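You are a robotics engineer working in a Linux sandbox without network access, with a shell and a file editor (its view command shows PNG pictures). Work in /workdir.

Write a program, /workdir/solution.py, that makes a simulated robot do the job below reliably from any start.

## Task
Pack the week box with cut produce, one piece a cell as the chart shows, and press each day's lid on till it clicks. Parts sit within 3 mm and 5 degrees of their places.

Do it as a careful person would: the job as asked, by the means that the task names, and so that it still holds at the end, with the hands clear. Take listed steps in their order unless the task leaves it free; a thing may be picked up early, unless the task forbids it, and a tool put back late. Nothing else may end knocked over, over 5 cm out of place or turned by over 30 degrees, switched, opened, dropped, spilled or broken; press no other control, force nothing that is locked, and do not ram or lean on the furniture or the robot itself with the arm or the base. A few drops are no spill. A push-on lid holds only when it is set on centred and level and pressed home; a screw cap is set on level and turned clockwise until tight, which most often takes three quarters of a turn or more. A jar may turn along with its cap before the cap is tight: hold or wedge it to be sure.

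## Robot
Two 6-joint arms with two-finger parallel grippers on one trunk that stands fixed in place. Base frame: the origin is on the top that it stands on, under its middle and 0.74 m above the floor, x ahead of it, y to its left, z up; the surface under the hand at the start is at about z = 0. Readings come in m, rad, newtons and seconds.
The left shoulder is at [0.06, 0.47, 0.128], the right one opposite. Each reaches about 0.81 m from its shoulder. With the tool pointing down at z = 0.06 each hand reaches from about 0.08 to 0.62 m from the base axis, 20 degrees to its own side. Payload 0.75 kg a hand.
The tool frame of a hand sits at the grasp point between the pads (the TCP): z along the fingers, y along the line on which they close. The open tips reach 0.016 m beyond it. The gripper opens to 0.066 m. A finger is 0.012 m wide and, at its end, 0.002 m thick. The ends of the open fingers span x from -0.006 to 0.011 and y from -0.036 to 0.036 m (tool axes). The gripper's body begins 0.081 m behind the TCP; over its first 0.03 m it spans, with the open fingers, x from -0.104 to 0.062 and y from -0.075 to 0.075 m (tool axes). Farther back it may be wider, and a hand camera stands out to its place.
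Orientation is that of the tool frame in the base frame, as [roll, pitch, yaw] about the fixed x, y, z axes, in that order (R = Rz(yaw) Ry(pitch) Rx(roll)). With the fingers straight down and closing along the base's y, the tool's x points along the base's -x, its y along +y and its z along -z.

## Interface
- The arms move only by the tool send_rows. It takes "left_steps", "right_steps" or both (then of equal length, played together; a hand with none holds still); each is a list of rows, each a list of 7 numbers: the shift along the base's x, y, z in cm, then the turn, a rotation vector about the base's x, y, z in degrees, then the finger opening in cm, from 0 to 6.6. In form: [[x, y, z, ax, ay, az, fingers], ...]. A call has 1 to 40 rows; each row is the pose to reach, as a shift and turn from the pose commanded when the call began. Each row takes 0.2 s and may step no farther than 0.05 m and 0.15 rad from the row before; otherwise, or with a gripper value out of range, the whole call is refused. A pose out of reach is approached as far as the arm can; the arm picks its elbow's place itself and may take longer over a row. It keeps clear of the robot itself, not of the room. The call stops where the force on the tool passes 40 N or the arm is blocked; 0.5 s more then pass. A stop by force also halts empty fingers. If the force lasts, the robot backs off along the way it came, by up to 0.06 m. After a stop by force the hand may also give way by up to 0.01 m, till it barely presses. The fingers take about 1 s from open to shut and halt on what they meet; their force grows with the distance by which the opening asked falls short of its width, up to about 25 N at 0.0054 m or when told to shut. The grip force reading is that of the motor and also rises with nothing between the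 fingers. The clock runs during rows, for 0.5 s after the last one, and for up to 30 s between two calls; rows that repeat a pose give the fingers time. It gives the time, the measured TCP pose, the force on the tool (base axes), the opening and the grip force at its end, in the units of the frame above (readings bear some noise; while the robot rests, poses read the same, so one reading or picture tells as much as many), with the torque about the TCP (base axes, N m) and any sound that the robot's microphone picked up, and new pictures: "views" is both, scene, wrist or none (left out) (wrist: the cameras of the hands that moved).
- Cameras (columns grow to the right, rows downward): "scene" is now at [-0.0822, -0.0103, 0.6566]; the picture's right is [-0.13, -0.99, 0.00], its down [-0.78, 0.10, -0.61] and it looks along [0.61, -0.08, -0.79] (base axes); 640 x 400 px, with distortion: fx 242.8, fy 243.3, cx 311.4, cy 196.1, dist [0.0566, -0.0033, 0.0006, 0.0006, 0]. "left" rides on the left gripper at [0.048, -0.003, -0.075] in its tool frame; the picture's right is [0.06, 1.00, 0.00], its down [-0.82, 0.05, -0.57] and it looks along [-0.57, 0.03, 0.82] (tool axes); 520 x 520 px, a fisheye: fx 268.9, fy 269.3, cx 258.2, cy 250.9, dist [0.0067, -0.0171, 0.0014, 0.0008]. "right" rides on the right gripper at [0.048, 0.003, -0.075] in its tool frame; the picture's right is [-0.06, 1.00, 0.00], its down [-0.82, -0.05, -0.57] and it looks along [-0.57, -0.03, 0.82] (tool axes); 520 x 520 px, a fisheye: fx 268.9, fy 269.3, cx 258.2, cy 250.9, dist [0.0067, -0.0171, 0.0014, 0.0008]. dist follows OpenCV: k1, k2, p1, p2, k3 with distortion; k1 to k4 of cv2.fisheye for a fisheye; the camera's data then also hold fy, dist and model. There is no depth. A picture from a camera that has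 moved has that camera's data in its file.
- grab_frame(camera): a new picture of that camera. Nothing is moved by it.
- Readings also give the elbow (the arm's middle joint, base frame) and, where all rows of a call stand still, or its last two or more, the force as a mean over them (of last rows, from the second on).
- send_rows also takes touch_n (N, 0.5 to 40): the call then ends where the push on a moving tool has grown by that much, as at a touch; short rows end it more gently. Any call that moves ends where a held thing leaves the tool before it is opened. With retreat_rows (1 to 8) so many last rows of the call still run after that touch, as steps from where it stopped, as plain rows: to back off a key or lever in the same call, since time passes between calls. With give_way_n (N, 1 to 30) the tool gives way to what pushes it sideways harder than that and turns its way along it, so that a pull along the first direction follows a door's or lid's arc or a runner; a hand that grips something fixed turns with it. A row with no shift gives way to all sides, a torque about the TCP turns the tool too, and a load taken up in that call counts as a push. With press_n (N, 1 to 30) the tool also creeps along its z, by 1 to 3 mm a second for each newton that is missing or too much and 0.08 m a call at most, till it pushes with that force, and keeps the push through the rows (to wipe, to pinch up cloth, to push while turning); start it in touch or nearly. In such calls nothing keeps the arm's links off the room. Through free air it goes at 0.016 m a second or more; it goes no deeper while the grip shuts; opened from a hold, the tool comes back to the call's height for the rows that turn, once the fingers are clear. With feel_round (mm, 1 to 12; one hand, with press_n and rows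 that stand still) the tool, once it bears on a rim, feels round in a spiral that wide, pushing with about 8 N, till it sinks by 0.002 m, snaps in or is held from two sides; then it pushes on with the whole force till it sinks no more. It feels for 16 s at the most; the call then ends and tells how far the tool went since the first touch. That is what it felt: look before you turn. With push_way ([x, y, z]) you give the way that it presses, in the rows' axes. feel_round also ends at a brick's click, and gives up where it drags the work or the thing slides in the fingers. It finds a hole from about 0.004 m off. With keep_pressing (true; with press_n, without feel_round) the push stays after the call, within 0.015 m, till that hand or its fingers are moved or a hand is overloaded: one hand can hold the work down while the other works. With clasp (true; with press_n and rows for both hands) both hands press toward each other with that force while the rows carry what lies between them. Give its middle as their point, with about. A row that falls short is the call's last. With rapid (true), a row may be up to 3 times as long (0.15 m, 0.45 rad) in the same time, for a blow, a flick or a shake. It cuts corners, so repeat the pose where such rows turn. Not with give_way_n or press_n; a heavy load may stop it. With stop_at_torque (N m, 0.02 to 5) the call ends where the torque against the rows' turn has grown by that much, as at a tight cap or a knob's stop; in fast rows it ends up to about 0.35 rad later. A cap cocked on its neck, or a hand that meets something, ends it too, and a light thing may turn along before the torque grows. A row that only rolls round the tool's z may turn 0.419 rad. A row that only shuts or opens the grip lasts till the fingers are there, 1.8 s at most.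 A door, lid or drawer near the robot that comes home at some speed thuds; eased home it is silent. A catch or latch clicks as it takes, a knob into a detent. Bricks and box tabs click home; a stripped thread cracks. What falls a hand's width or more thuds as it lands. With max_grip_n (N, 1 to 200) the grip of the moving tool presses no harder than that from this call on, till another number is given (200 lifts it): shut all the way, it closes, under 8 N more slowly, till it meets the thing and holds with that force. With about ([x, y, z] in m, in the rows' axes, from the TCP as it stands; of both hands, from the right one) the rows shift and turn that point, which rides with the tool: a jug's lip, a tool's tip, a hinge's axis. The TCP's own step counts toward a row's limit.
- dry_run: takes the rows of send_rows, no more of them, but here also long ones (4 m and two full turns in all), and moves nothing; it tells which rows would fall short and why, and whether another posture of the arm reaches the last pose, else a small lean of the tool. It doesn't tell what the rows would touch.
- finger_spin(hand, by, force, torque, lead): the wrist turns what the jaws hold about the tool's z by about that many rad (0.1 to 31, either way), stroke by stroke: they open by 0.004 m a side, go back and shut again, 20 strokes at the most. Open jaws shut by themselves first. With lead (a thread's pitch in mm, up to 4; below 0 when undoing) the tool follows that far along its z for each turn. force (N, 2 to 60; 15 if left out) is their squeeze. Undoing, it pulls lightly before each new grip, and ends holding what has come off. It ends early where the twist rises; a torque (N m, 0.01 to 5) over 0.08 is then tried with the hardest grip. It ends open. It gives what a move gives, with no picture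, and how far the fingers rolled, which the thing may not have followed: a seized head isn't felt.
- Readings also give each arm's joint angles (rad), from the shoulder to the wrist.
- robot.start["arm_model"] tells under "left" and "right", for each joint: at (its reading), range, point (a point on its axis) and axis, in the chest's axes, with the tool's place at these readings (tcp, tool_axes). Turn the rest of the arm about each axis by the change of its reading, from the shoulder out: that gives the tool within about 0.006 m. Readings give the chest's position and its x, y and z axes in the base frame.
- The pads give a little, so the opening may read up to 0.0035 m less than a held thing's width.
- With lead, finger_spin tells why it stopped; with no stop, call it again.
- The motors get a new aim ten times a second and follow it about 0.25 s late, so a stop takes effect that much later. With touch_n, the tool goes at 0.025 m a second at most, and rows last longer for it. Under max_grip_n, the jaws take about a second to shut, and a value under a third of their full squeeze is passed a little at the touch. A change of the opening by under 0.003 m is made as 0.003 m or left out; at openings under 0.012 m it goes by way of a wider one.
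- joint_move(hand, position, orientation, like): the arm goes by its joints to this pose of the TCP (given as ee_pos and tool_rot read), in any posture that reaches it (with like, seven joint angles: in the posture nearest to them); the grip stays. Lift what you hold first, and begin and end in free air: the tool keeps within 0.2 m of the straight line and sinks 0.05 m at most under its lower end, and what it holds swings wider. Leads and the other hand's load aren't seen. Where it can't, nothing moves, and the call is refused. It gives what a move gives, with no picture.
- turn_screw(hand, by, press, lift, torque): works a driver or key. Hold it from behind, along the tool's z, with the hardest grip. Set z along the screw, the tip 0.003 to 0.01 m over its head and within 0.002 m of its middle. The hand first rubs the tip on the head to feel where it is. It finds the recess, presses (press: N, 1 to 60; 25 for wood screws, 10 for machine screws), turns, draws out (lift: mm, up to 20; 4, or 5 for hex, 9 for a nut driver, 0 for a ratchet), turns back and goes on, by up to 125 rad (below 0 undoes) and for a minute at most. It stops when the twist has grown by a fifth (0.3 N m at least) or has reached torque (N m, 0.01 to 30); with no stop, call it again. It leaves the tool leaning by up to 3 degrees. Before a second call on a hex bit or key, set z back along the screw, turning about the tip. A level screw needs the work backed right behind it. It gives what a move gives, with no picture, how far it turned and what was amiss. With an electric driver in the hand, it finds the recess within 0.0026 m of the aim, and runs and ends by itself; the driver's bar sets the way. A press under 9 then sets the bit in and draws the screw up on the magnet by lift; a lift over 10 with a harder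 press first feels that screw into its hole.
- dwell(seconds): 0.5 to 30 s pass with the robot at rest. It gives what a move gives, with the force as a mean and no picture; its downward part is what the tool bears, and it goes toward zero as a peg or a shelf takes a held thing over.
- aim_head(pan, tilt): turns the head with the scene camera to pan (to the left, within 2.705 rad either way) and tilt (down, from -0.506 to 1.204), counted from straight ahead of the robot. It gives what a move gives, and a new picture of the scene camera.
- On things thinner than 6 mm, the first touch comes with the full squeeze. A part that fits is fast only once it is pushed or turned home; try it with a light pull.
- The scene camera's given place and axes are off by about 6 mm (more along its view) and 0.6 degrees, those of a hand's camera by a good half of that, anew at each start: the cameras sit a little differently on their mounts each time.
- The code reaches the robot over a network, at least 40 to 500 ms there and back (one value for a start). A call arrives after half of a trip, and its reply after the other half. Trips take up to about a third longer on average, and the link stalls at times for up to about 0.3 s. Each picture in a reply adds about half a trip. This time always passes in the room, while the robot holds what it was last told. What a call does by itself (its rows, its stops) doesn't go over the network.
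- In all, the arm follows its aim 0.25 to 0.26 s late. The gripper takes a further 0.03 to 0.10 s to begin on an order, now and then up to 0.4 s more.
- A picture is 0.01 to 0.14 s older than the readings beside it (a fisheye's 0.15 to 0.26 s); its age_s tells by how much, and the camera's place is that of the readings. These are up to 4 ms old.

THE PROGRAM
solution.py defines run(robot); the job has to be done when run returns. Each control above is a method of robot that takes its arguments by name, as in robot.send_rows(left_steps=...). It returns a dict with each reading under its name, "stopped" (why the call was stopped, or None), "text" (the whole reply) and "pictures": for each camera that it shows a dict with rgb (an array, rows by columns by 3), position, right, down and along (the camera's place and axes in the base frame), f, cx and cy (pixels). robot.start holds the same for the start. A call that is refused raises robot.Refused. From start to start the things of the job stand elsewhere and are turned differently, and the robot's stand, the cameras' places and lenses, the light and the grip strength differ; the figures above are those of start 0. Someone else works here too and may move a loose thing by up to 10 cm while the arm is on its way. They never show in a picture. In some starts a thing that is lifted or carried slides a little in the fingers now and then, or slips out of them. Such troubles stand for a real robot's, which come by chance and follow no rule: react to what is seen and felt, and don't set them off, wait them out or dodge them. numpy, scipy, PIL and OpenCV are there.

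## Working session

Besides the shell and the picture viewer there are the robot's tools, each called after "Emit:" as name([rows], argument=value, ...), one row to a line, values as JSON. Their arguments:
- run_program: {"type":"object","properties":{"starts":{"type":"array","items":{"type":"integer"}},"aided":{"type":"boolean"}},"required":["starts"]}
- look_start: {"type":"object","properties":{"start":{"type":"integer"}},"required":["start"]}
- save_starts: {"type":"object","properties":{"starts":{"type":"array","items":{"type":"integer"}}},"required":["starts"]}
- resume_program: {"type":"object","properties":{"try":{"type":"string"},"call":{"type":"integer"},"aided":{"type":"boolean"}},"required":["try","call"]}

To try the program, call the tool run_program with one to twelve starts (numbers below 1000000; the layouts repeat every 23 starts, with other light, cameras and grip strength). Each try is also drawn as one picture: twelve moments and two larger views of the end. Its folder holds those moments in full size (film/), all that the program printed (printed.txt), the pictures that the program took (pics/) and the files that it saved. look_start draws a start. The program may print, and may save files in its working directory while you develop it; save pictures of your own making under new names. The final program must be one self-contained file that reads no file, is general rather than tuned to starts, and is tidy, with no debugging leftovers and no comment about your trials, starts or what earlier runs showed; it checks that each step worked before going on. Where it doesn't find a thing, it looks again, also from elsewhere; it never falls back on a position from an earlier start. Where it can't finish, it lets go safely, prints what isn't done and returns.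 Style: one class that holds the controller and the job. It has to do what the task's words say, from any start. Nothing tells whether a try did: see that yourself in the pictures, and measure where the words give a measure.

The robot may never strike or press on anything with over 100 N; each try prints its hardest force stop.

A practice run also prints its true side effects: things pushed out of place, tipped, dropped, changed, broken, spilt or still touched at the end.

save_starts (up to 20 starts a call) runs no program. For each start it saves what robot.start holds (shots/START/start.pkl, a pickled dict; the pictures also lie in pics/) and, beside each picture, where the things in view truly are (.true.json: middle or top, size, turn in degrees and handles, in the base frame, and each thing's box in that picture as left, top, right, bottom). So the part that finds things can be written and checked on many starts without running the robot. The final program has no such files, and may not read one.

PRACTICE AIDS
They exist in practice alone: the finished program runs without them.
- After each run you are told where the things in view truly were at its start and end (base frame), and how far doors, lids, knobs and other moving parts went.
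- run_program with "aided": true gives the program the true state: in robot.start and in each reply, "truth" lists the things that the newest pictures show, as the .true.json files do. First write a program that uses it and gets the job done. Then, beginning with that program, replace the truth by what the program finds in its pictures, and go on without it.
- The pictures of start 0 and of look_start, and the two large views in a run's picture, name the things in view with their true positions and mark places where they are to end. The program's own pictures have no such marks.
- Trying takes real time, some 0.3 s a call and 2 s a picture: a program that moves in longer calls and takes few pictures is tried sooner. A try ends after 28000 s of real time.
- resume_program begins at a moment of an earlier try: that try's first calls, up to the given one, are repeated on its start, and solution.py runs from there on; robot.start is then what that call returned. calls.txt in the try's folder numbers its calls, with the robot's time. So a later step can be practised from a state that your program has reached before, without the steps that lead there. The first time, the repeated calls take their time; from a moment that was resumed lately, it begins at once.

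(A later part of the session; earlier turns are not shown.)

```bash
cd /workdir && cat src/b_pieces.py src/b_things.py
```

```text
# ---------------------------------------------------------------- produce

def piece_shapes():
    """The ways in which the pieces can lie. The fingers close along y; the first way of a kind is its usual one."""
    around = np.linspace(0, 2 * np.pi, 20, endpoint=False)
    along, over = (grid.ravel() for grid in np.meshgrid(np.linspace(0, np.pi, 13), np.linspace(0, 1, 13)))

    def ball(x, y, z, sweep, fullness=1.0):
        radius = np.abs(np.sin(along)) ** fullness
        return np.stack([x * np.cos(along), y * radius * np.cos(over * sweep), z * radius * np.sin(over * sweep)], 1)

    def rod(*ends):
        return np.vstack([np.stack([0 * around + x, r * np.cos(around), r * np.sin(around)], 1) for x, r in ends])

    def resting(points, turned):
        points = points @ Rotation.from_euler("xyz", turned, degrees=True).as_matrix().T
        return points - np.r_[(points.min(0) + points.max(0))[:2] / 2, points[:, 2].min()]

    def lying(kind, points, turned, symmetry, grip_height, held_width=None, is_round=False, rolls=0, colour=None):
        points = resting(points, turned)
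        return SimpleNamespace(kind=kind, points=points, held=resting(points, (rolls, 0, 0)), size=np.ptp(points, axis=0),
                               symmetry=symmetry, grip_height=grip_height, usual=held_width is not None,
                               held_width=held_width, is_round=is_round, colour=DIRECTIONS + COLOURS.index(colour or kind))

    apple = ball(0.0265, 0.028, 0.029, rad(116), 0.68)
    carrot = rod((-0.0217, 0.0163), (0.0217, 0.015))
    cucumber = rod((0, 0.02), (0.033, 0.02))[:, [1, 2, 0]]
    cucumber[20:] += [0.0046, 0, 0] - cucumber[20:, :1] * [0, 0, 0.275]
    pineapple = np.array([(-21.5, -12.3, 0), (22.5, -13.3, 0), (4, -17.3, 41.5), (-20, -16.3, 40.5),
                          (-21.5, 16.8, 0), (21, 19.3, 0), (4, 16.3, 37.5), (-20, 15.3, 34.5)]) / 1000
    return [lying("apple", apple, (0, 0, 0), 1, 0.0, 0.0255, rolls=-26),
            lying("apple", apple, (-148, 0, 0), 2, 0.008, colour="apple flesh"),
            lying("carrot", carrot, (0, 0, 0), 2, 0.008, 0.031),
            lying("carrot", carrot, (0, -90, 0), 0, 0.025, is_round=True),
            lying("cucumber", cucumber, (0, 0, 0), 1, 0.019, 0.040, is_round=True),
            lying("cucumber", cucumber, (0, 82, 90), 2, 0.018),
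            lying("kale", ball(0.023, 0.0175, 0.018, 2 * np.pi), (0, 0, 0), 2, 0.013, 0.0335),
            lying("pineapple", pineapple, (0, 0, 0), 1, 0.022, 0.0335),
            lying("pineapple", pineapple, (0, -90, 0), 1, 0.018),
            lying("pineapple", pineapple, (0, 113, 0), 1, 0.018),
            lying("pineapple", pineapple, (84, 0, 0), 1, 0.018),
            lying("pineapple", pineapple, (-86, 0, 0), 1, 0.018),
            lying("pineapple", pineapple, (188, 0, 0), 1, 0.018)]


SHAPES = piece_shapes()


def ramp(values, low, high):
    return np.clip((values - low) / (high - low), 0, 1)


def band(values, begins, full, fades, ends):
    return ramp(values, begins, full) * ramp(values, ends, fades)


def produce_colours(rgb):
    """How much each pixel looks like each kind of piece, from 0 to 1."""
    hue, saturation = hue_and_saturation(rgb)
    rgb = np.float32(rgb)
    hue = wrap(hue - 60, 360) + 60 - 22 * ramp(rgb[..., 1], 128, 255)       # strong light turns red to yellow
    brightness, white = rgb.max(2), ramp(rgb.min(2), 170, 220)
    return [np.maximum(band(hue, *hues) * band(saturation, *saturations) * ramp(brightness, *bright), washed * white)
            for hues, saturations, bright, washed in PRODUCE_COLOURS.values()]


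def feature_maps(view):
    """Maps of sharp edges by direction, then of each kind's colour, with a border around the picture."""
    if not hasattr(view, "features"):
        image = view.log @ np.float32([[0.5, 0.9, 0.4], [0.5, -0.9, 0.4], [0.5, 0, -0.8]])
        gx, gy = (cv2.Sobel(image, cv2.CV_32F, k, 1 - k, scale=1 / 8) for k in (1, 0))
        xx, xy, yy = ((a * b).sum(2) for a, b in ((gx, gx), (gx, gy), (gy, gy)))
        background = cv2.medianBlur(np.uint8(np.minimum(np.sqrt(xx + yy) * 1000, 255)), 11) / np.float32(1000)
        maps = []
        for angle in np.arange(DIRECTIONS, dtype=np.float32) * np.pi / DIRECTIONS:
            c, s = np.cos(angle), np.sin(angle)
            across = np.maximum(c * c * xx + 2 * c * s * xy + s * s * yy, 0)
            sharp = np.sqrt(across) - np.sqrt(np.maximum(xx + yy - across, 0)) - 0.8 * background
            maps.append(cv2.GaussianBlur(cv2.dilate(ramp(sharp, 0.004, 0.04), np.ones((3, 3))), (0, 0), 1))
        colours = produce_colours(cv2.GaussianBlur(view.rgb, (0, 0), 1))
        xx, xy, yy = (cv2.GaussianBlur(each, (0, 0), 2) for each in (xx, xy, yy))
        frilly = np.sqrt(np.maximum(xx + yy - np.hypot(xx - yy, 2 * xy), 0) / 2)
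        colours[COLOURS.index("kale")] *= ramp(frilly - np.median(frilly[view.mask > 0]), 0.005, 0.021)
        maps += [cv2.GaussianBlur(colour, (0, 0), 2) for colour in colours]
        view.features = np.pad(np.float32(np.array(maps) * view.mask), ((0, 0), (BORDER, BORDER), (BORDER, BORDER)))
    return view.features


def piece_probes(view, shape, frame):
    """The feature map and pixel of each probe for a piece at this pose: 40 on its outline, 35 in it, 20 around it."""
    hull = cv2.convexHull(np.float32(project(view, apply(frame, shape.points))))[:, 0]
    hull = np.vstack([hull, hull[:1]])
    way = np.r_[0, np.cumsum(np.linalg.norm(np.diff(hull, axis=0), axis=1))]
    outline = np.stack([np.interp(np.arange(40) / 40 * way[-1], way, hull[:, k]) for k in (0, 1)], 1)
    along = np.roll(outline, -1, 0) - np.roll(outline, 1, 0)
    directions = np.int32(np.round(np.arctan2(along[:, 0], -along[:, 1]) / np.pi * DIRECTIONS)) % DIRECTIONS
    middle = outline.mean(0)
    rings = [middle + (outline[::every] - middle) * scale for every, scale in ((1, 1), (2, 0.87), (4, 0.6), (8, 0.3), (2, 1.2))]
    return np.r_[directions, np.full(55, shape.colour)], np.vstack(rings)


def match_piece(view, shape, frames, reach):
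    """The best match of a shape at one of these poses, shifted in their plane by up to reach."""
    middle = np.array([0, 0, shape.size[2] / 2])
    pixels = project(view, apply(frames[0], middle + 0.001 * np.eye(3, k=-1)))
    slopes = (pixels[1:] - pixels[0]).T / 0.001
    radius = np.int32(np.minimum(np.linalg.norm(slopes, axis=1) * reach + 1, 50))
    windows = np.lib.stride_tricks.sliding_window_view(feature_maps(view), 2 * radius[::-1] + 1, axis=(1, 2))
    by_edge = 0.15 if shape.kind == "kale" else 0.6
    best = SimpleNamespace(shape=shape, kind=shape.kind, score=-1.0, frame=frames[0])
    for frame in frames:
        maps, probes = piece_probes(view, shape, frame)
        corner = np.clip(np.int32(np.round(probes)) + BORDER - radius, 0, np.array(windows.shape[2:0:-1]) - 1)
        values = windows[maps, corner[:, 1], corner[:, 0]]
        all_round = np.sqrt(values[:40].reshape(8, 5, *values.shape[1:]).mean(1)).mean(0) ** 2
        colour = np.maximum(values[40:75].mean(0) - 0.5 * values[75:].mean(0), 0)
        scores = all_round ** by_edge * colour ** (1 - by_edge) * (1 if shape.usual else 0.9)
        if scores.max() > best.score:
            shift = np.array(np.unravel_index(scores.argmax(), scores.shape))[::-1] - radius
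            best.score = scores.max()
            best.frame = shifted(frame, *frames[0][:3, :2] @ np.linalg.solve(slopes, shift))
    return best


def fit_piece(view, shape, place, reach):
    """The best match of a shape that rests within reach of this place."""
    yaws = np.arange(0, 360 / shape.symmetry, 15) if shape.symmetry else [0]
    return match_piece(view, shape, [flat(place[0], place[1], rad(yaw), place[2]) for yaw in yaws], reach)


def refine_piece(view, piece):
    turns = (0, -10, -5, 5, 10) if piece.shape.symmetry else (0,)
    return match_piece(view, piece.shape, [piece.frame @ flat(0, 0, rad(by)) for by in turns], 0.004)


def best_piece(view, shapes, place, reach):
    return max((refine_piece(view, fit_piece(view, shape, place, reach)) for shape in shapes), key=lambda each: each.score)


def shapes_of(kind):
    return [shape for shape in SHAPES if shape.kind == kind]


def in_view(view, points):
    return sample(view.mask, project(view, np.reshape(points, (-1, 3)))) > 0.99


def find_pieces(view, places, shapes):
    """The pieces that rest near these places, the clearest first."""
    features, found = feature_maps(view), []
    for place in places[in_view(view, places + [0, 0, 0.02])]:
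        probes = np.clip(project(view, place + plane_points((-0.025, 0.025, -0.025, 0.025), 0.005, 0.02)), -BORDER, None)
        for shape in shapes:
            if sample(features[shape.colour], probes + BORDER).mean() > 0.05:
                piece = fit_piece(view, shape, place, 0.022)
                if piece.score > 0.25:
                    found.append(refine_piece(view, piece))
    return distinct([piece for piece in found if piece.score > 0.3])


def distance(a, b):
    return np.linalg.norm(a[:2, 3] - b[:2, 3])


def footprint(piece):
    return cv2.convexHull(np.float32(apply(piece.frame, piece.shape.points)[:, :2] * 1000))


def distinct(pieces):
    """The best of each group of matches that can't all be there."""
    kept = []
    for piece in sorted(pieces, key=lambda each: -each.score):
        if all(cv2.intersectConvexConvex(footprint(piece), footprint(other))[0] < 90 for other in kept):
            kept.append(piece)
    return kept


# ---------------------------------------------------------------- tray, lids and chart

def warmth(view):
    """A grey picture in which the table is light and the steel tray dark."""
    return view.log[..., 0] - view.log[..., 2]


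def scan_for_tray(view, around, reach):
    """The tray's rough pose, by its grey rim on the table."""
    step = 0.004
    bounds = np.array(TRAY_OUTLINE) + [-0.016, 0.016, -0.016, 0.016]
    points = plane_points(bounds, step)
    tray = inside(points, TRAY_OUTLINE)
    frames = [around @ flat(0, 0, yaw, TRAY_RIM) for yaw in rad(np.arange(-30, 31, 3))]
    grey = ramp(warmth(view), 0.45, 0.2) * ramp(view.log.min(2), 5.5, 5.2) - ramp(warmth(view), 0.25, 0.5)
    score, frame = scan(view, [grey], [balanced(tray & ~inside(points, TRAY_OUTLINE, -0.016), ~tray)], bounds, step, frames, reach)
    return score, shifted(frame, z=-TRAY_RIM)


def fit_flat(view, image, model, guess, doubt, spans):
    """Fits the place of a level thing. Gives its pose and the share of its edges that were seen."""
    values, _, [(on_edge, in_view)] = align(
        view, [(image, view.mask, model)], lambda at: [inverse(view.frame) @ guess @ flat(*at)],
        np.zeros(len(doubt)), np.diag(np.square(doubt)), spans)
    return guess @ flat(*values), on_edge / max(in_view, 0.4 * len(model))


def fit_tray(view, guess):
    return fit_flat(view, warmth(view), rectangle(TRAY_OUTLINE, TRAY_RIM, -1, 0.025), guess, (0.01, 0.01, 0.04), (6, 4, 3, 2))


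def lid_colour(view, day):
    """How much each pixel looks like this day's lid. The orange one is told from the wood by its saturation."""
    colour, saturation = day_colours(view.rgb)[day], hue_and_saturation(view.rgb)[1]
    wood = colour * view.mask > 0.5
    if DAYS[day] == "Tuesday" and wood.any():
        return colour * ramp(saturation - np.median(saturation[wood]), 0.07, 0.18)
    return colour


def scan_for_lid(view, day, around, reach, yaws):
    """A lid's rough pose at the height of around, by its colour, outline and windows."""
    step = 0.003
    bounds = np.array(LID_OUTLINE) + [-0.012, 0.012, -0.012, 0.012]
    points = plane_points(bounds, step)
    plate = inside(points, LID_OUTLINE) & ~inside(np.abs(points), LID_WINDOW)
    frames = [around @ flat(0, 0, yaw, LID_PLATE) for yaw in yaws]
    score, frame = scan(view, [lid_colour(view, day)], [balanced(plate, ~plate)], bounds, step, frames, reach)
    return score, shifted(frame, z=-LID_PLATE)


def fit_lid(view, mask, guess, doubt, spans):
    """Fits a lid's pose in the base frame. Gives it and the share of its edges that were seen."""
    model = lid_edges()
    values, _, [(on_edge, in_view)] = align(
        view, [(view.chroma, mask, model)], lambda at: [inverse(view.frame) @ guess @ twist(at)],
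        np.zeros(6), np.diag(np.square(doubt)), spans)
    return guess @ twist(values), on_edge / max(in_view, 0.3 * len(model))


def find_lid(view, day, around, reach, turns):
    """The pose of a lid that lies near this one, or None. One that has fallen may lie higher, lower or aslant."""
    score, rough = scan_for_lid(view, day, around, (reach, reach), rad(turns))
    if score < 0.2:
        return None
    lid, share = fit_lid(view, view.mask, rough, (0.01, 0.01, 0.05, 0.005, 0.005, 0.003), (5, 3, 2, 1.5))
    if share < 0.8:
        eye = view.frame[:3, 3]
        for z, (roll, pitch) in product((0.005, 0.03, 0.06), ((0, 0), (-0.4, 0), (0.4, 0), (0, -0.3), (0, 0.3))):
            place = eye + (rough[:3, 3] - eye) * (z - eye[2]) / (rough[2, 3] - eye[2])
            guess = flat(*place[:2], yaw_of(rough), z) @ twist([roll, pitch, 0, 0, 0, 0])
            other = fit_lid(view, view.mask, guess, (0.15, 0.15, 0.1, 0.01, 0.01, 0.015), (12, 8, 5, 3, 2, 1.5))
            lid, share = max((lid, share), other, key=lambda fit: fit[1])
    return lid if share > 0.55 else None


def scan_for_chart(view, around, reach, yaws):
    """The chart's pose, by the coloured headings and frames of its columns."""
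    step = 0.003
    bounds = (0.009, 0.279, -0.204, 0.171)
    points, templates = plane_points(bounds, step), []
    for y in CHART_COLUMNS:
        cells = np.any([inside(points - [x, y, 0], (-0.031, 0.031, -0.0295, 0.0295)) for x in CHART_ROWS], axis=0)
        column = inside(points - [0, y, 0], (CHART_HEADING[0], 0.267, *CHART_HEADING[2:]))
        templates.append(balanced(column & ~cells, (inside(points - [0, y, 0], (0, 1, -0.045, 0.045)) & ~column) | cells))
    leaning = pose(turn([0, CHART_LEAN - np.pi / 2, 0]))
    frames = [around @ flat(x, 0, yaw) @ leaning for x in np.arange(-reach[0], reach[0] + 0.001, 0.01) for yaw in yaws]
    return scan(view, day_colours(view.rgb), templates, bounds, step, frames, (0.009, reach[1]))


def chart_icons():
    """The chart's pictures of each kind, a pixel a millimetre."""
    icons = {kind: np.full((45, 53, 3), (240, 238, 230), np.uint8) for kind in KINDS}
    cv2.ellipse(icons["apple"], (26, 14), (24, 23), 0, 0, 180, (215, 60, 50), -1)
    cv2.ellipse(icons["apple"], (26, 14), (20, 19), 0, 0, 180, (250, 235, 175), -1)
    cv2.rectangle(icons["carrot"], (4, 9), (48, 35), (240, 135, 45), -1)
    cv2.circle(icons["cucumber"], (26, 22), 20, (140, 195, 80), -1)
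    cv2.circle(icons["cucumber"], (26, 22), 17, (225, 238, 185), -1)
    cv2.circle(icons["kale"], (26, 22), 20, (55, 130, 60), -1)
    cv2.fillConvexPoly(icons["pineapple"], np.int32([(7, 6), (45, 6), (39, 39), (13, 39)]), (248, 215, 60))
    return [cv2.GaussianBlur(np.log(np.float32(icon) + 40), (0, 0), 1.5) for icon in icons.values()]


def read_icons(view, chart):
    """How well each kind's icon matches each cell of the chart: [day, row, kind], zero where it is hidden."""
    matches, icons = np.zeros((len(DAYS), len(ROWS), len(KINDS))), chart_icons()
    opponents = np.float32([[0.33, 1, 0.4], [0.33, -1, 0.4], [0.33, 0, -0.8]])
    for day, row in np.ndindex(matches.shape[:2]):
        points = plane_points((-0.027, 0.027, -0.031, 0.031), 0.001)[::-1, ::-1] + [CHART_ROWS[row] + 0.0075, CHART_COLUMNS[day], 0]
        pixels = project(view, apply(chart, points))
        if sample(view.mask, pixels).min() > 0.99:
            patch = sample(view.log, pixels) @ opponents
            matches[day, row] = [cv2.matchTemplate(patch, icon @ opponents, cv2.TM_CCOEFF_NORMED).max() for icon in icons]
    return matches


# ---------------------------------------------------------------- the gripper's room

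def gripper_points(opening):
    """Points on the outside of the fingers and of the gripper's body, in the hand's frame."""
    behind = np.linspace(0, 0.06, 9)
    fingers = [np.stack([x, side * (opening / 2 + thick), -behind], 1)
               for side in (-1, 1) for x in (-0.005 - 0.367 * behind, 0 * behind, 0.006 + 0.198 * behind)
               for thick in (0 * behind, 0.003 + 0.44 * behind)]
    return np.vstack(fingers + [plane_points((-0.107, 0.062, -0.075, 0.075), 0.0185, -0.093).reshape(-1, 3)])


def depth_in_cell(heading, width, off_centre):
    """How far below the rim the fingertips may go to let go of a piece of this width."""
    c, s = np.sort(np.abs([np.cos(heading), np.sin(heading)]))[::-1]
    room = CELL_HALF - 0.001 - off_centre - c * (width / 2 + 0.0045) - s * 0.006
    return np.clip(room / (0.44 * c + 0.3 * s), 0.003, 0.022)
```

```bash
cd /workdir && cat src/c_robot.py src/d_box.py
```

```text
class WeekBoxJob:
    """Controls the robot and does the job."""

    def __init__(self, robot):
        self.robot = robot
        self.reading = robot.start
        self.arms = {hand: self.make_arm(hand) for hand in HANDS}
        # What is being calibrated: per arm six joint offsets and the camera's mount, then the box's x, y, yaw.
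        self.state = np.zeros(27)
        self.doubt = np.diag(np.r_[ARM_DOUBT, ARM_DOUBT, BOX_DOUBT] ** 2)
        self.chart = {}         # (day, row): kind of piece
        self.packed = set()     # (day, row)
        self.closed = set()     # days
        self.pieces = []        # the pieces outside the box, as last seen
        self.tray = self.card = None        # the poses of the tray and of the chart
        self.lids = {}          # day: the lid's pose, as last seen
        self.right_edge = -0.57     # how far to the right the table is known to be free of walls
        self.clicked = False    # whether the lid in the fingers has been heard to go home
        self.lost_at = None     # the place near which a missing thing is sought first
        self.phantoms = []      # places where a piece seemed to be and wasn't
        self.failed = []        # the hand's poses of grasps that went wrong

    # ------------------------------------------------------------ arms

    def make_arm(self, hand):
        start = self.robot.start
        model = start["arm_model"][hand]
        chest = pose(orthonormal(start["chest axes"]), start["chest position"])
        axes = np.array(model["axis"])[JOINTS] @ chest[:3, :3].T
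        arm = SimpleNamespace(
            axes=axes / np.linalg.norm(axes, axis=1, keepdims=True),
            points=apply(chest, np.array(model["point"])[JOINTS]),
            zero=np.array(model["at"])[JOINTS], limits=np.array(model["range"])[JOINTS],
            home=chest @ pose(orthonormal(model["tool_axes"]), model["tcp"]) @ pose(position=FINGERTIP),
            bias=SERVO_BIAS.copy(), slack=SERVO_SLACK.copy(), opening=FULL_OPENING, load=None,
            first=12 * HANDS.index(hand))
        arm.camera = inverse(self.read_pose(hand)) @ make_view(start["pictures"][hand]).frame
        arm.command = self.command_for(arm, self.read_angles(hand, arm))
        return arm

    def read_pose(self, hand):
        rotation = Rotation.from_euler("xyz", self.reading[hand + "_tool_rot"]).as_matrix()
        return pose(rotation, self.reading[hand + "_ee_pos"]) @ pose(position=FINGERTIP)

    def read_angles(self, hand, arm=None):
        rounded = np.array(self.reading[hand + "_joint angles"])[JOINTS]
        angles = backward(arm or self.arms[hand], self.read_pose(hand), rounded)
        return rounded if angles is None or np.abs(angles - rounded).max() > 0.01 else angles

    def offsets(self, hand):
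        return self.state[self.arms[hand].first:][:6]

    def where(self, hand):
        """The hand's true pose."""
        return forward(self.arms[hand], self.read_angles(hand) + self.offsets(hand))[0]

    def width(self, hand):
        return self.reading[hand + "_grip_width"]

    @staticmethod
    def command_for(arm, angles):
        """The pose to command for the tool so that the motors rest at these angles."""
        reach = np.linalg.norm(forward(arm, angles)[0][:2, 3] - arm.points[1, :2])
        sag = np.array([0, SHOULDER_SAG * (reach - 0.41), 0, 0, 0, 0])
        return forward(arm, angles + arm.bias + sag)[0] @ pose(position=-FINGERTIP)

    def posture(self, hand, goal, margin=0.018):
        """The joint angles for this pose, or None where it is out of easy reach."""
        arm = self.arms[hand]
        wrist = apply(goal @ inverse(arm.home), arm.points[4])
        out = wrist - arm.points[1]
        stretch = np.linalg.norm(np.diff(arm.points[[1, 2, 4]], axis=0), axis=1).sum()
        if np.linalg.norm(out) > stretch - margin:
            return None
        if any(point[2] < BASE_HEIGHT and self.bearing(hand, point)[1] < BASE_RADIUS for point in apply(goal, KNUCKLES)):
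            return None
        was = arm.points[4] - arm.points[1]
        swing = wrap(np.arctan2(out[1], out[0]) - np.arctan2(was[1], was[0]))
        seed = arm.zero.copy()
        seed[0] += swing * arm.axes[0, 2]
        seed[5] = wrap(seed[5] + (yaw_of(goal) - yaw_of(arm.home) - swing) * np.sign(arm.axes[5, 2]))
        angles = backward(arm, goal, seed)
        if angles is None or (angles < arm.limits[:, 0] + 0.2).any() or (angles > arm.limits[:, 1] - 0.2).any():
            return None
        return angles

    def send(self, hand, commands, **options):
        """Plays commanded tool poses, one a row."""
        arm = self.arms[hand]
        commands = [each for ends in zip([arm.command] + commands, commands) for each in waypoints(*ends, 0.048, 0.14)]
        for first in range(0, len(commands), 40):
            steps = [difference(command, arm.command) for command in commands[first:first + 40]]
            rows = [np.r_[100 * step[3:], np.degrees(step[:3]), 100 * arm.opening].tolist() for step in steps]
            try:
                self.reading = self.robot.send_rows(**{hand + "_steps": rows}, **options)
            except self.robot.Refused as refusal:
                raise Setback(f"a move of the {hand} hand was refused: {refusal}") from None
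            self.clicked |= any(sound in str(self.reading.get("heard")) for sound in ("snap", "click"))
            arm.command = commands[first + len(rows) - 1]
            if self.reading["stopped"]:
                arm.command = self.read_pose(hand) @ pose(position=-FINGERTIP)
                raise Setback(self.reading["stopped"].split(";")[0])
            if "out of reach" in self.reading["text"]:
                arm.command = self.command_for(arm, self.read_angles(hand))
                raise Setback(f"the {hand} hand fell short of its aim")

    def move(self, hand, *goals, step=0.03, opening=None, free=True):
        """Goes through these poses in straight lines, taking up each joint's slack on the way.

        Where it ends in free air, the miss improves the next command."""
        arm, offsets = self.arms[hand], self.offsets(hand)
        if opening is not None:
            arm.opening = min(opening, FULL_OPENING)
        angles, start = self.read_angles(hand), self.where(hand)
        direction, commands = np.zeros(6), []
        for goal in goals:
            way = waypoints(start, goal, step, 0.085)
            for waypoint in way:
                reached = backward(arm, waypoint, angles + offsets)
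                if reached is None:
                    raise Setback(f"the {hand} hand can't reach {goal[:3, 3].round(3)}")
                change = reached - offsets - angles
                direction = np.where(np.abs(change) > rad(0.08) / len(way), np.sign(change), direction)
                angles = reached - offsets
                commands.append(self.command_for(arm, angles + arm.slack * direction))
            start = goal
        commands += [commands[-1], commands[-1], self.command_for(arm, angles)]
        self.send(hand, commands)
        if free:
            miss = np.clip(angles - self.read_angles(hand), -rad(1), rad(1)) * np.abs(direction)
            arm.bias = np.clip(arm.bias + 0.5 * miss, SERVO_BIAS - rad(2.5), SERVO_BIAS + rad(2.5))
            arm.slack = np.clip(arm.slack + 0.08 * miss * direction, 0.3 * SERVO_SLACK, 2 * SERVO_SLACK)

    def settle(self, hand, goal, within=0.0015, tries=5):
        """Corrects the hand's place until it is that near the goal."""
        for _ in range(tries):
            error = difference(goal, self.where(hand))
            if np.linalg.norm(error[3:] * [1, 1, 0.6]) < within and np.linalg.norm(error[:3]) < within / 0.13:
                return
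            self.move(hand, goal)
        if np.linalg.norm(difference(goal, self.where(hand))[3:]) > 0.006:
            raise Setback(f"the {hand} hand doesn't get to its place")

    def travel(self, hand, *goals, height=TRAVEL_HEIGHT, **options):
        """Rises to this height if lower, goes over the goals, and comes down on the last one."""
        arm, start = self.arms[hand], self.where(hand)
        way = [drawn_back(each, height) if each[2, 3] < height - 0.003 else each for each in (start, *goals)]
        angles = self.posture(hand, way[1], margin=0)
        if angles is not None:      # the wrist turns the way that its range allows
            halfway = forward(arm, (angles + self.read_angles(hand) + self.offsets(hand)) / 2)[0]
            if abs(angles[5] - self.read_angles(hand)[5]) > 1.5:
                way.insert(1, pose(halfway[:3, :3], (way[0][:3, 3] + way[1][:3, 3]) / 2))
        self.move(hand, *[each for each in way if each is not start and each is not goals[-1]], goals[-1], **options)

    def park(self, hand):
        goal = hand_pose(PARKING[hand], 0)
        if distance(self.where(hand), goal) > 0.02:
            self.travel(hand, goal, step=0.04, opening=FULL_OPENING)

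    def make_way_for(self, hand):
        self.park(HANDS[1 - HANDS.index(hand)])

    def bearing(self, hand, place):
        """The direction and distance of a place from the hand's shoulder."""
        x, y = place[:2] - self.arms[hand].points[0, :2]
        return np.arctan2(y, x), np.hypot(x, y)

    def within_reach(self, hand, goal):
        """This pose, brought as far towards easy reach as need be."""
        direction, reach = self.bearing(hand, goal[:3, 3])
        for shift in np.linspace(0, 0.35 - reach, 40):
            nearer = shifted(goal, shift * np.cos(direction), shift * np.sin(direction))
            if self.posture(hand, nearer) is not None:
                break
        return nearer

    def set_fingers(self, hand, opening, rows=6, **options):
        arm = self.arms[hand]
        arm.opening = min(opening, FULL_OPENING)
        self.send(hand, [arm.command] * rows, **options)

    def let_go(self, hand, opening):
        self.arms[hand].load = None
        self.set_fingers(hand, opening, rows=5)

    def rise(self, hand, height=TRAVEL_HEIGHT):
        """Draws the fingers straight up out of what they are in, then back along themselves."""
        clear = shifted(self.where(hand), z=0.025)
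        if clear[2, 3] < height + 0.02:
            self.move(hand, clear, drawn_back(clear, max(height, clear[2, 3])), step=0.015)

    def free_hands(self):
        for hand in HANDS:
            if self.arms[hand].opening == 0:
                self.let_go(hand, self.width(hand) + 0.008)
            self.rise(hand)

    # ------------------------------------------------------------ calibration

    @property
    def box(self):
        return flat(*self.state[24:])

    def hand_view(self, hand):
        """A new picture of the hand's camera at its calibrated pose, with fingers and load masked."""
        arm = self.arms[hand]
        mount = arm.camera @ twist(self.state[arm.first + 6:])
        view = make_view(self.robot.grab_frame(camera=hand)["pictures"][hand], self.where(hand) @ mount)
        view.hand, view.mount = hand, mount
        depths = np.linspace(0, 0.075, 12)
        for side in (-1, 1):
            far, near = finger_lines(self.width(hand), side, depths)
            for k in range(len(depths) - 1):
                hide(view, apply(inverse(mount), np.vstack([far[k:k + 2], near[k:k + 2]])))
        view.open_mask = view.mask.copy()
        if arm.load is not None:
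            hide(view, apply(inverse(mount), arm.load))
        return view

    def fit_box(self, view, spans, guess=None, moved=False):
        """Refines the calibration and the box's place from a view. Gives the fit without keeping it."""
        arm, angles = self.arms[view.hand], self.read_angles(view.hand)
        own = np.r_[arm.first:arm.first + 12, 24:27]
        state, doubt = self.state.copy(), self.doubt.copy()
        doubt[own, own] += np.r_[ARM_DRIFT, BOX_DRIFT] ** 2
        if moved:
            state[24:] = guess[12:15]
            doubt[24:, :] = doubt[:, 24:] = 0
            doubt[24:, 24:] = np.diag(BOX_DOUBT ** 2)
        mean, covariance = np.r_[state[own], np.zeros(6)], block_diag(doubt[np.ix_(own, own)], np.diag(PICTURE_DOUBT ** 2))

        def camera(values):
            return forward(arm, angles + values[:6])[0] @ twist(values[15:]) @ arm.camera @ twist(values[6:12])

        parts = [(view.log.min(2), view.mask, box_edges(self.closed))]
        if self.closed:
            parts.append((view.chroma, view.mask, np.concatenate([lid_edges(day_y(day), BOX_TOP - LID_PLUG) for day in self.closed])))
        values, posterior, support = align(view, parts, lambda at: [inverse(camera(at)) @ flat(*at[12:15])] * len(parts),
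                                           mean, covariance, spans, guess)
        state, doubt = updated(state, doubt, own, values[:15], posterior[:15, :15])
        on_edge, in_view = np.sum(support, axis=0)
        return SimpleNamespace(
            values=values, frame=camera(values), parts=parts, in_view=in_view, share=on_edge / max(in_view, 1),
            surprise=(values - mean) @ np.linalg.solve(covariance, values - mean), state=state, doubt=doubt)

    def keep_fit(self, view, fit):
        self.state, self.doubt, view.frame = fit.state, fit.doubt, fit.frame

    def fit_fingers(self, hand, views):
        """Finds where the camera sits on the hand from the open fingers' outline in these views."""
        arm, view = self.arms[hand], views[0]
        image = np.mean([each.log.max(2) for each in views], axis=0)
        model = finger_edges(self.width(hand))
        own = np.arange(arm.first + 6, arm.first + 12)
        mean, covariance = self.state[own], self.doubt[np.ix_(own, own)]
        hand_frame = inverse(arm.camera @ twist(mean))
        shifts = np.mgrid[-8:8.1:0.8, -8:8.1:0.8, -14:14.1:2].reshape(3, -1, 1).transpose(1, 2, 0) / 1000
        light, dark = (sample(image, lens(view, apply(hand_frame, model[:, 0] + side * model[:, 2]) - shifts))
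                       for side in (-0.0007, 0.0007))
        guess = mean + np.r_[0, 0, 0, shifts[np.argmax(np.minimum(light - dark, 0.4).sum(1)), 0]]
        values, posterior, _ = align(view, [(image, view.lens_mask, model)], lambda at: [inverse(arm.camera @ twist(at))],
                                     mean, covariance, (3, 2, 2, 1.5), guess)
        self.state, self.doubt = updated(self.state, self.doubt, own, values, posterior)

    def check_box(self, hand, follow=True):
        """Takes a picture and calibrates by it, following the box if it has moved.

        Gives the view; its shows_box tells whether the box was made out in it."""
        def good(fit):
            return fit.share > 0.5 and fit.surprise < 50 and fit.in_view > (150 if follow else 100)

        def fit_afresh(values, box):
            return self.fit_box(view, (10, 7, 5, 3, 2, 1.5), np.r_[values[:12], box[:2, 3], yaw_of(box), values[15:]], True)

        view = self.hand_view(hand)
        fit = first = self.fit_box(view, (6, 4, 3, 2, 1.5))
        if follow and fit.in_view > 150:
            if not good(fit):
                _, seen = scan_for_box(view, self.box, (0.12, 0.12), rad(np.arange(-30, 31, 3)), self.closed)
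                fit = fit_afresh(np.r_[self.state[self.arms[hand].first:][:12], np.zeros(9)], seen)
            for _ in range(3):      # the cells repeat, so a fit may be a whole cell off
                boxes = [flat(*fit.values[12:15]) @ flat(rows * ROW_PITCH, days * DAY_PITCH, 0)
                         for rows, days in ((0, 0), (1, 0), (-1, 0), (0, 1), (0, -1))]
                scores = [sum(agreement(view, part, inverse(fit.frame) @ box) for part in fit.parts) for box in boxes]
                if max(scores) < scores[0] + 25:
                    break
                fit = fit_afresh(fit.values, boxes[np.argmax(scores)])
        if fit is not first:
            unmoved = self.fit_box(view, (4, 3, 2, 1.5), fit.values)
            if good(unmoved) and unmoved.share > 0.9 * fit.share:
                fit = unmoved
        view.shows_box = good(fit)
        if view.shows_box:
            self.keep_fit(view, fit)
        return view

    def calibrate(self, hand):
        """Shows the box to the hand's camera from several sides. Gives the views."""
        self.make_way_for(hand)
        views = []
        for x, y, z, heading, tilt in CALIBRATION_POSES[hand]:
            self.move(hand, self.within_reach(hand, self.box @ hand_pose((x, y, z), rad(heading), rad(tilt))))
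            views.append(self.check_box(hand))
        if sum(view.shows_box for view in views) < 3:
            raise Setback(f"the {hand} hand's camera doesn't make out the box")
        self.fit_fingers(hand, views)
        return views
```

```bash
cd /workdir && cat src/e_look.py src/f_plan.py
```

```text
    # ------------------------------------------------------------ looking

    def head_views(self):
        """Pictures of the head's camera, from one direction after another."""
        yield make_view(self.robot.grab_frame(camera="scene")["pictures"]["scene"])
        for pan, tilt in ((-0.2, 0.85), (-0.6, 0.9), (0.3, 0.9)):
            self.reading = self.robot.aim_head(pan=pan, tilt=tilt)
            yield make_view(self.reading["pictures"]["scene"])

    def find_things(self):
        """Finds the box, the tray, the chart and the lids roughly. Gives the view that shows the chart."""
        for hand in HANDS:
            self.park(hand)
        found = {}
        for view in self.head_views():
            for day in set(range(len(DAYS))) - self.lids.keys():
                score, lid = scan_for_lid(view, day, flat(0.4, -0.25, 0), (0.3, 0.4), rad(np.arange(0, 180, 6)))
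                if score > 0.15:
                    self.note_lid(day, lid)
            scans = {"box": (scan_for_box, 0.45, flat(0.33, -0.05, 0), (0.2, 0.35), rad(np.arange(-30, 31, 3))),
                     "tray": (scan_for_tray, 0.6, flat(0.33, 0.05, 0), (0.2, 0.35)),
                     "chart": (scan_for_chart, 0.55, flat(0.56, -0.1, 0), (0.15, 0.25), rad(np.arange(-20, 21, 5)))}
            for name in scans.keys() - found.keys():
                scan_for, least, *arguments = scans[name]
                score, frame = scan_for(view, *arguments)
                if score > least:
                    found[name] = frame, view
            if len(found) == len(scans):
                box, self.tray, self.card = (found[name][0] for name in scans)
                self.state[24:] = *box[:2, 3], yaw_of(box)
                return found["chart"][1]
        raise GiveUp("not found: " + ", ".join(scans.keys() - found.keys()))

    def read_chart(self, head_view):
        """Reads the chart with the head's camera and the right hand's, until no cell is in doubt."""
        matches = read_icons(head_view, self.card)
        evidence = matches * (matches.max(2, keepdims=True) > 0.55)
        for k, (back, aside) in enumerate(((0.25, -0.02), (0.24, 0.07), (0.22, -0.1), (0.18, 0.1), (0.18, -0.03))):
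            self.travel("right", self.within_reach("right", self.card_foot @ hand_pose((-back, aside, 0.2), 0, rad(10))))
            view = self.check_box("right")
            score, card = scan_for_chart(view, self.card_foot, (0.04, 0.04), rad(np.arange(-10, 11, 2.5)))
            if score > 0.55:
                self.card, matches = card, read_icons(view, card)
                evidence += matches * (matches.max(2, keepdims=True) > 0.55)
            ranked = np.sort(evidence, axis=2)
            if (ranked[..., -1] - ranked[..., -2]).min() > (0.3 if k < 2 else 0.15):
                self.chart = {cell: KINDS[evidence[cell].argmax()] for cell in np.ndindex(evidence.shape[:2])}
                return
        raise GiveUp("the chart can't be read")

    @property
    def card_foot(self):
        return flat(*self.card[:2, 3], np.arctan2(-self.card[0, 1], self.card[1, 1]))

    def check_tray(self, view, reach=0.12):
        """Follows the tray's rim in this view."""
        tray, share = fit_tray(view, self.tray)
        if share < 0.75 and reach:
            tray, share = fit_tray(view, scan_for_tray(view, self.tray, (reach, reach))[1])
        if share > 0.75:
            self.tray = tray

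    def floor_at(self, places):
        """The height at which a piece would rest at these places."""
        on_tray, on_box = (inside(apply(inverse(frame), places), outline)
                           for frame, outline in ((self.tray, TRAY_OUTLINE), (self.box, BOX_OUTLINE)))
        return np.where(on_box, BOX_TOP - 0.02, np.where(on_tray, TRAY_FLOOR, 0.0))

    def places_near(self, centre, reach):
        """A grid of places round this one where a piece could lie."""
        places = plane_points((-reach, reach, -reach, reach), 0.04).reshape(-1, 3)
        places = places[np.linalg.norm(places, axis=1) < reach + 0.01] + centre * [1, 1, 0]
        places[:, 2] = self.floor_at(places)
        return places[~inside(apply(inverse(self.card_foot), places), (-0.02, 1, -0.22, 0.22))]

    def wanted(self, kind):
        """How many pieces of this kind are still to be packed."""
        return sum(own == kind for cell, own in self.chart.items() if cell not in self.packed)

    def missing(self):
        return [kind for kind in KINDS if sum(piece.kind == kind for piece in self.pieces) < self.wanted(kind)]

    def remember(self, found):
        """Adds these pieces to those known, keeping the clearest of each kind, as many as are wanted."""
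        ranked = distinct(self.pieces + found)
        self.pieces = [piece for kind in KINDS for piece in [each for each in ranked if each.kind == kind][:self.wanted(kind)]]

    def forget(self, piece):
        self.pieces = [other for other in self.pieces if other is not piece]
        self.lost_at = piece.frame[:3, 3]

    def overlook(self, hand, centre, heading, height):
        """Brings a hand to where its camera shows the surroundings of a place."""
        self.make_way_for(hand)
        place = centre[0], max(centre[1], self.right_edge + 0.1), height
        self.travel(hand, self.within_reach(hand, hand_pose(place, heading)), opening=FULL_OPENING)

    def survey_tray(self):
        for heading in rad([-90, 0]):
            self.overlook("left", self.tray[:3, 3], heading, 0.24)
            view = self.check_box("left")
            self.check_tray(view)
            places = apply(self.tray, plane_points((-0.14, 0.14, -0.08, 0.08), 0.04, TRAY_FLOOR).reshape(-1, 3))
            found = find_pieces(view, places, [shape for shape in SHAPES if shape.usual])
            self.remember([piece for piece in found if piece.score > 0.45
                           and inside(apply(inverse(self.tray), piece.frame[:3, 3]), TRAY_FLAT, -0.012)])
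        self.lost_at = self.tray[:3, 3]

    def search_round(self, bounds):
        """Places to look from: the one where a thing was lost, then a grid over bounds in the box's frame, the nearest first."""
        grid = apply(self.box, plane_points(bounds, 0.15).reshape(-1, 3))
        return [self.lost_at] + sorted(grid, key=lambda place: np.linalg.norm(place - self.lost_at))

    def search_pieces(self):
        """Looks for the pieces that are missing, until they are found."""
        for turned, least in ((0, 0.55), (rad(50), 0.42)):
            for centre in self.search_round((-0.15, 0.15, -0.15, 0.45)):
                hand = min(HANDS, key=lambda each: self.bearing(each, centre)[1])
                self.overlook(hand, centre, self.bearing(hand, centre)[0] + turned, 0.16)
                view = self.check_box(hand)
                self.check_tray(view)
                for cell, kind in self.chart.items():
                    if cell not in self.packed and kind in self.missing() and self.shows_packed(view, cell, least):
                        self.packed.add(cell)
                shapes = [shape for shape in SHAPES if shape.usual or shape.kind in self.missing()]
                self.remember([piece for piece in find_pieces(view, self.places_near(centre, 0.12), shapes)
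                               if piece.score > least and self.credible(piece)])
                if not self.missing():
                    return
            self.phantoms = []
        raise GiveUp("not found: " + ", ".join(self.missing()))

    def credible(self, piece):
        """Whether a match may be a loose piece, rather than a packed one or a mistake made before."""
        place = piece.frame[:3, 3]
        if any(self.chart[cell] == piece.kind and distance(self.cell_frame(cell), piece.frame) < 0.04 for cell in self.packed):
            return False
        if place[2] > TRAY_RIM and piece.kind not in self.missing():
            return False
        return piece.score > 0.7 or all(np.linalg.norm(place[:2] - other[:2]) > 0.02 for other in self.phantoms)

    def shows_packed(self, view, cell, least):
        """Whether this view shows the right kind of piece on the floor of a cell."""
        floor = apply(self.cell_frame(cell), [0, 0, CELL_FLOOR])
        return (view.shows_box and distance(view.frame, pose(position=floor)) < 0.1 and in_view(view, floor)[0]
                and best_piece(view, shapes_of(self.chart[cell]), floor, 0.012).score > least)

    def look_at_piece(self, hand, piece):
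        """Looks at a piece from where the hand is, and gives it as it lies now."""
        view = self.check_box(hand)
        self.check_tray(view, reach=0)
        place = piece.frame[:3, 3]
        seen = best_piece(view, shapes_of(piece.kind), place, 0.014)
        rival = best_piece(view, [shape for shape in SHAPES if shape.usual and shape.kind != piece.kind], place, 0.014)
        self.forget(piece)
        if seen.score < max(0.4, rival.score - 0.05):
            self.phantoms.append(place)
            raise Setback(f"the {piece.kind} isn't where it was")
        self.pieces.append(seen)
        return seen

    # ------------------------------------------------------------ planning

    def terrain(self, without=None):
        """Two height maps: of the things that may not be touched, and of the tray and the other pieces."""
        firm, loose = np.zeros((2, *plane_points(TABLE, TERRAIN_STEP).shape[:2]), np.float32)

        def raise_to(heights, points, z):
            cv2.fillConvexPoly(heights, cv2.convexHull(np.int32((points[:, 1::-1] - TABLE[2::-2]) / TERRAIN_STEP + 0.5)), float(z))

        def corners(frame, bounds, margin=0.0):
            return apply(frame, [(x, y, 0) for x in (bounds[0] - margin, bounds[1] + margin)
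                                 for y in (bounds[2] - margin, bounds[3] + margin)])

        for share in np.linspace(1, 0, 5):
            raise_to(loose, corners(self.tray, TRAY_FLAT, 0.02 * share), TRAY_FLOOR + (TRAY_RIM - TRAY_FLOOR) * share)
        for piece in self.pieces:
            points = apply(piece.frame, piece.shape.points)
            for level in piece.shape.size[2] * np.array([0, 0.4, 0.7]) * (piece is not without):
                if piece is not without:
                    raise_to(loose, points[piece.shape.points[:, 2] >= level], piece.frame[2, 3] + level + 0.3 * piece.shape.size[2])
        for lid in self.lids.values():
            if lid is not without:
                raise_to(firm, corners(lid, LID_OUTLINE), lid[2, 3] + LID_PLATE)
        raise_to(firm, corners(self.box, BOX_OUTLINE, 0.003), BOX_TOP + 0.004)
        for up in np.arange(0, 0.3, 0.02):
            points = corners(self.card, (up, 0.3, -0.21, 0.21), 0.008)
            raise_to(firm, points, apply(self.card, [up + 0.02, 0, 0])[2])
        return firm, loose

    def crowding(self, terrain, goal, opening):
        """The cost of how far the gripper, at this pose, would reach into things or beyond the known room."""
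        points = apply(goal, gripper_points(opening))
        cells = np.clip(np.int32((points[:, :2] - TABLE[::2]) / TERRAIN_STEP + 0.5), 0, np.array(terrain[0].shape) - 1)
        firm, loose = (np.maximum(heights[tuple(cells.T)] - np.maximum(points[:, 2], 0.006), 0) for heights in terrain)
        return 3000 * firm.max() + 100 * loose.max() + 20 * loose.sum() + 200 * np.clip(self.right_edge - points[:, 1].min(), 0, 0.05)

    def strain(self, hand, goal, heading, tilt, above):
        """The cost of working at a pose and at the one above it; infinite out of reach."""
        roll = abs(wrap(heading - self.bearing(hand, goal[:3, 3])[0]))
        if roll > rad(140) or any(self.posture(hand, each) is None for each in (above, shifted(goal, z=0.025))):
            return np.inf
        return 0.3 * roll ** 2 + (4 if tilt > 0 else 6) * abs(tilt)

    def grasps(self, hand, piece):
        """The ways in which a hand can take a piece."""
        shape, terrain, found = piece.shape, self.terrain(piece), []
        failed = [goal for goal in self.failed if distance(goal, piece.frame) < 0.02]
        for turned in rad(np.arange(0, 360, 20 if shape.is_round else 90)):
            crosswise = not shape.is_round and abs(np.sin(turned)) > 0.5
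            points = apply(flat(0, 0, -turned), shape.points if crosswise else shape.held)
            width = np.ptp(apply(flat(0, 0, -turned), shape.points)[:, 1])
            opening = min(width + (0.011 if shape.kind == "apple" else 0.015), FULL_OPENING)
            for tilt in TILTS:
                heading = yaw_of(piece.frame) + turned
                goal = hand_pose(piece.frame[:3, 3] + [0, 0, shape.grip_height], heading, tilt)
                cost = self.strain(hand, goal, heading, tilt, drawn_back(goal, max(TRAVEL_HEIGHT, goal[2, 3] + 0.05)))
                if cost < np.inf:
                    repeats = sum(abs(wrap(yaw_of(goal) - yaw_of(other), np.pi)) < 0.3 for other in failed)
                    found.append(SimpleNamespace(
                        hand=hand, piece=piece, goal=goal, tilt=tilt, opening=opening, points=points,
                        width=shape.held_width if shape.usual and not crosswise and len(failed) < 2 else None,
                        cost=cost + 8 * crosswise + 3 * repeats + self.crowding(terrain, goal, opening)))
        return found

    def cell_frame(self, cell):
        day, row = cell
        return self.box @ flat((row - 1) * ROW_PITCH, day_y(day), 0)

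    def way_into(self, cell, hand, tilt, points):
        """The cost of the best way to put a piece into a cell, and the hand's last pose in the cell's frame."""
        ways = []
        for heading in rad(np.arange(-180, 180, 45)):
            outline = apply(flat(0, 0, heading), points)[:, :2]
            shift = -0.35 * (outline.min(0) + outline.max(0))
            room = CELL_HALF - np.abs(outline + shift).max()
            depth = depth_in_cell(heading, np.ptp(points[:, 1]), np.abs(shift).max())
            inner = hand_pose((*shift, BOX_TOP - depth), heading, tilt)
            goal = self.cell_frame(cell) @ inner
            cost = self.strain(hand, goal, heading + self.state[26], tilt, at_height(goal, TRAVEL_HEIGHT))
            ways.append((cost + 1000 * max(0.006 - room, 0) + 100 * max(0.012 - depth, 0), inner))
        return min(ways, key=lambda way: way[0])

    def hand_overs(self, cell, hand, piece):
        """The free spots of the tray from which this hand can pack a piece: cost, place and heading."""
        terrain, found = self.terrain(piece), []
        spots = apply(self.tray, plane_points((-0.12, 0.12, -0.075, 0.075), 0.015, TRAY_FLOOR).reshape(-1, 3))
        spots = [spot for spot in sorted(spots, key=lambda each: self.bearing(hand, each)[1])
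                 if all(np.linalg.norm(spot - other.frame[:3, 3]) > 0.054 for other in self.pieces if other is not piece)]
        onward = [self.way_into(cell, hand, tilt, piece.shape.held)[0] for tilt in TILTS]
        for spot in spots[:10]:
            for heading in self.bearing(hand, spot)[0] + rad([-15, 0, 15]):
                for tilt, then in zip(TILTS, onward):
                    goal = hand_pose(spot + [0, 0, piece.shape.grip_height], heading, tilt)
                    nearby = shifted(goal, 0.008 * np.cos(heading), 0.008 * np.sin(heading))
                    cost = then + self.strain(hand, nearby, heading, tilt, drawn_back(nearby, TRAVEL_HEIGHT))
                    if cost < np.inf:
                        found.append((cost + self.crowding(terrain, goal, piece.shape.size[1] + 0.02), spot, heading))
                        break
        return sorted(found, key=lambda each: each[0])

    def plan(self, cell, piece, hands=HANDS):
        """The best grasp to bring a piece into a cell, or else to a spot for the other hand. None if there is none."""
        plans = []
        for hand in hands:
            grasps = sorted(self.grasps(hand, piece), key=lambda each: each.cost)
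            for grasp in grasps:
                if not plans or grasp.cost < min(plan.cost for plan in plans):
                    cost, inner = self.way_into(cell, hand, grasp.tilt, grasp.points)
                    plans.append(SimpleNamespace(cost=grasp.cost + cost, grasp=grasp, inner=inner, spot=None))
            if grasps and min(plan.cost for plan in plans) > RELAY_COST:
                terrain = self.terrain(piece)
                for cost, spot, heading in self.hand_overs(cell, HANDS[1 - HANDS.index(hand)], piece)[:4]:
                    heading = self.bearing(hand, spot)[0] + wrap(heading - self.bearing(hand, spot)[0], np.pi)
                    for grasp in grasps[:4]:
                        goal = hand_pose(spot + [0, 0, piece.shape.grip_height], heading, grasp.tilt)
                        down = self.strain(hand, goal, heading, grasp.tilt, at_height(goal, TRAVEL_HEIGHT))
                        plans.append(SimpleNamespace(
                            cost=RELAY_COST + grasp.cost + down + self.crowding(terrain, goal, grasp.opening) + cost,
                            grasp=grasp, spot=goal))
        return min((plan for plan in plans if plan.cost < 40), key=lambda plan: plan.cost, default=None)
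```

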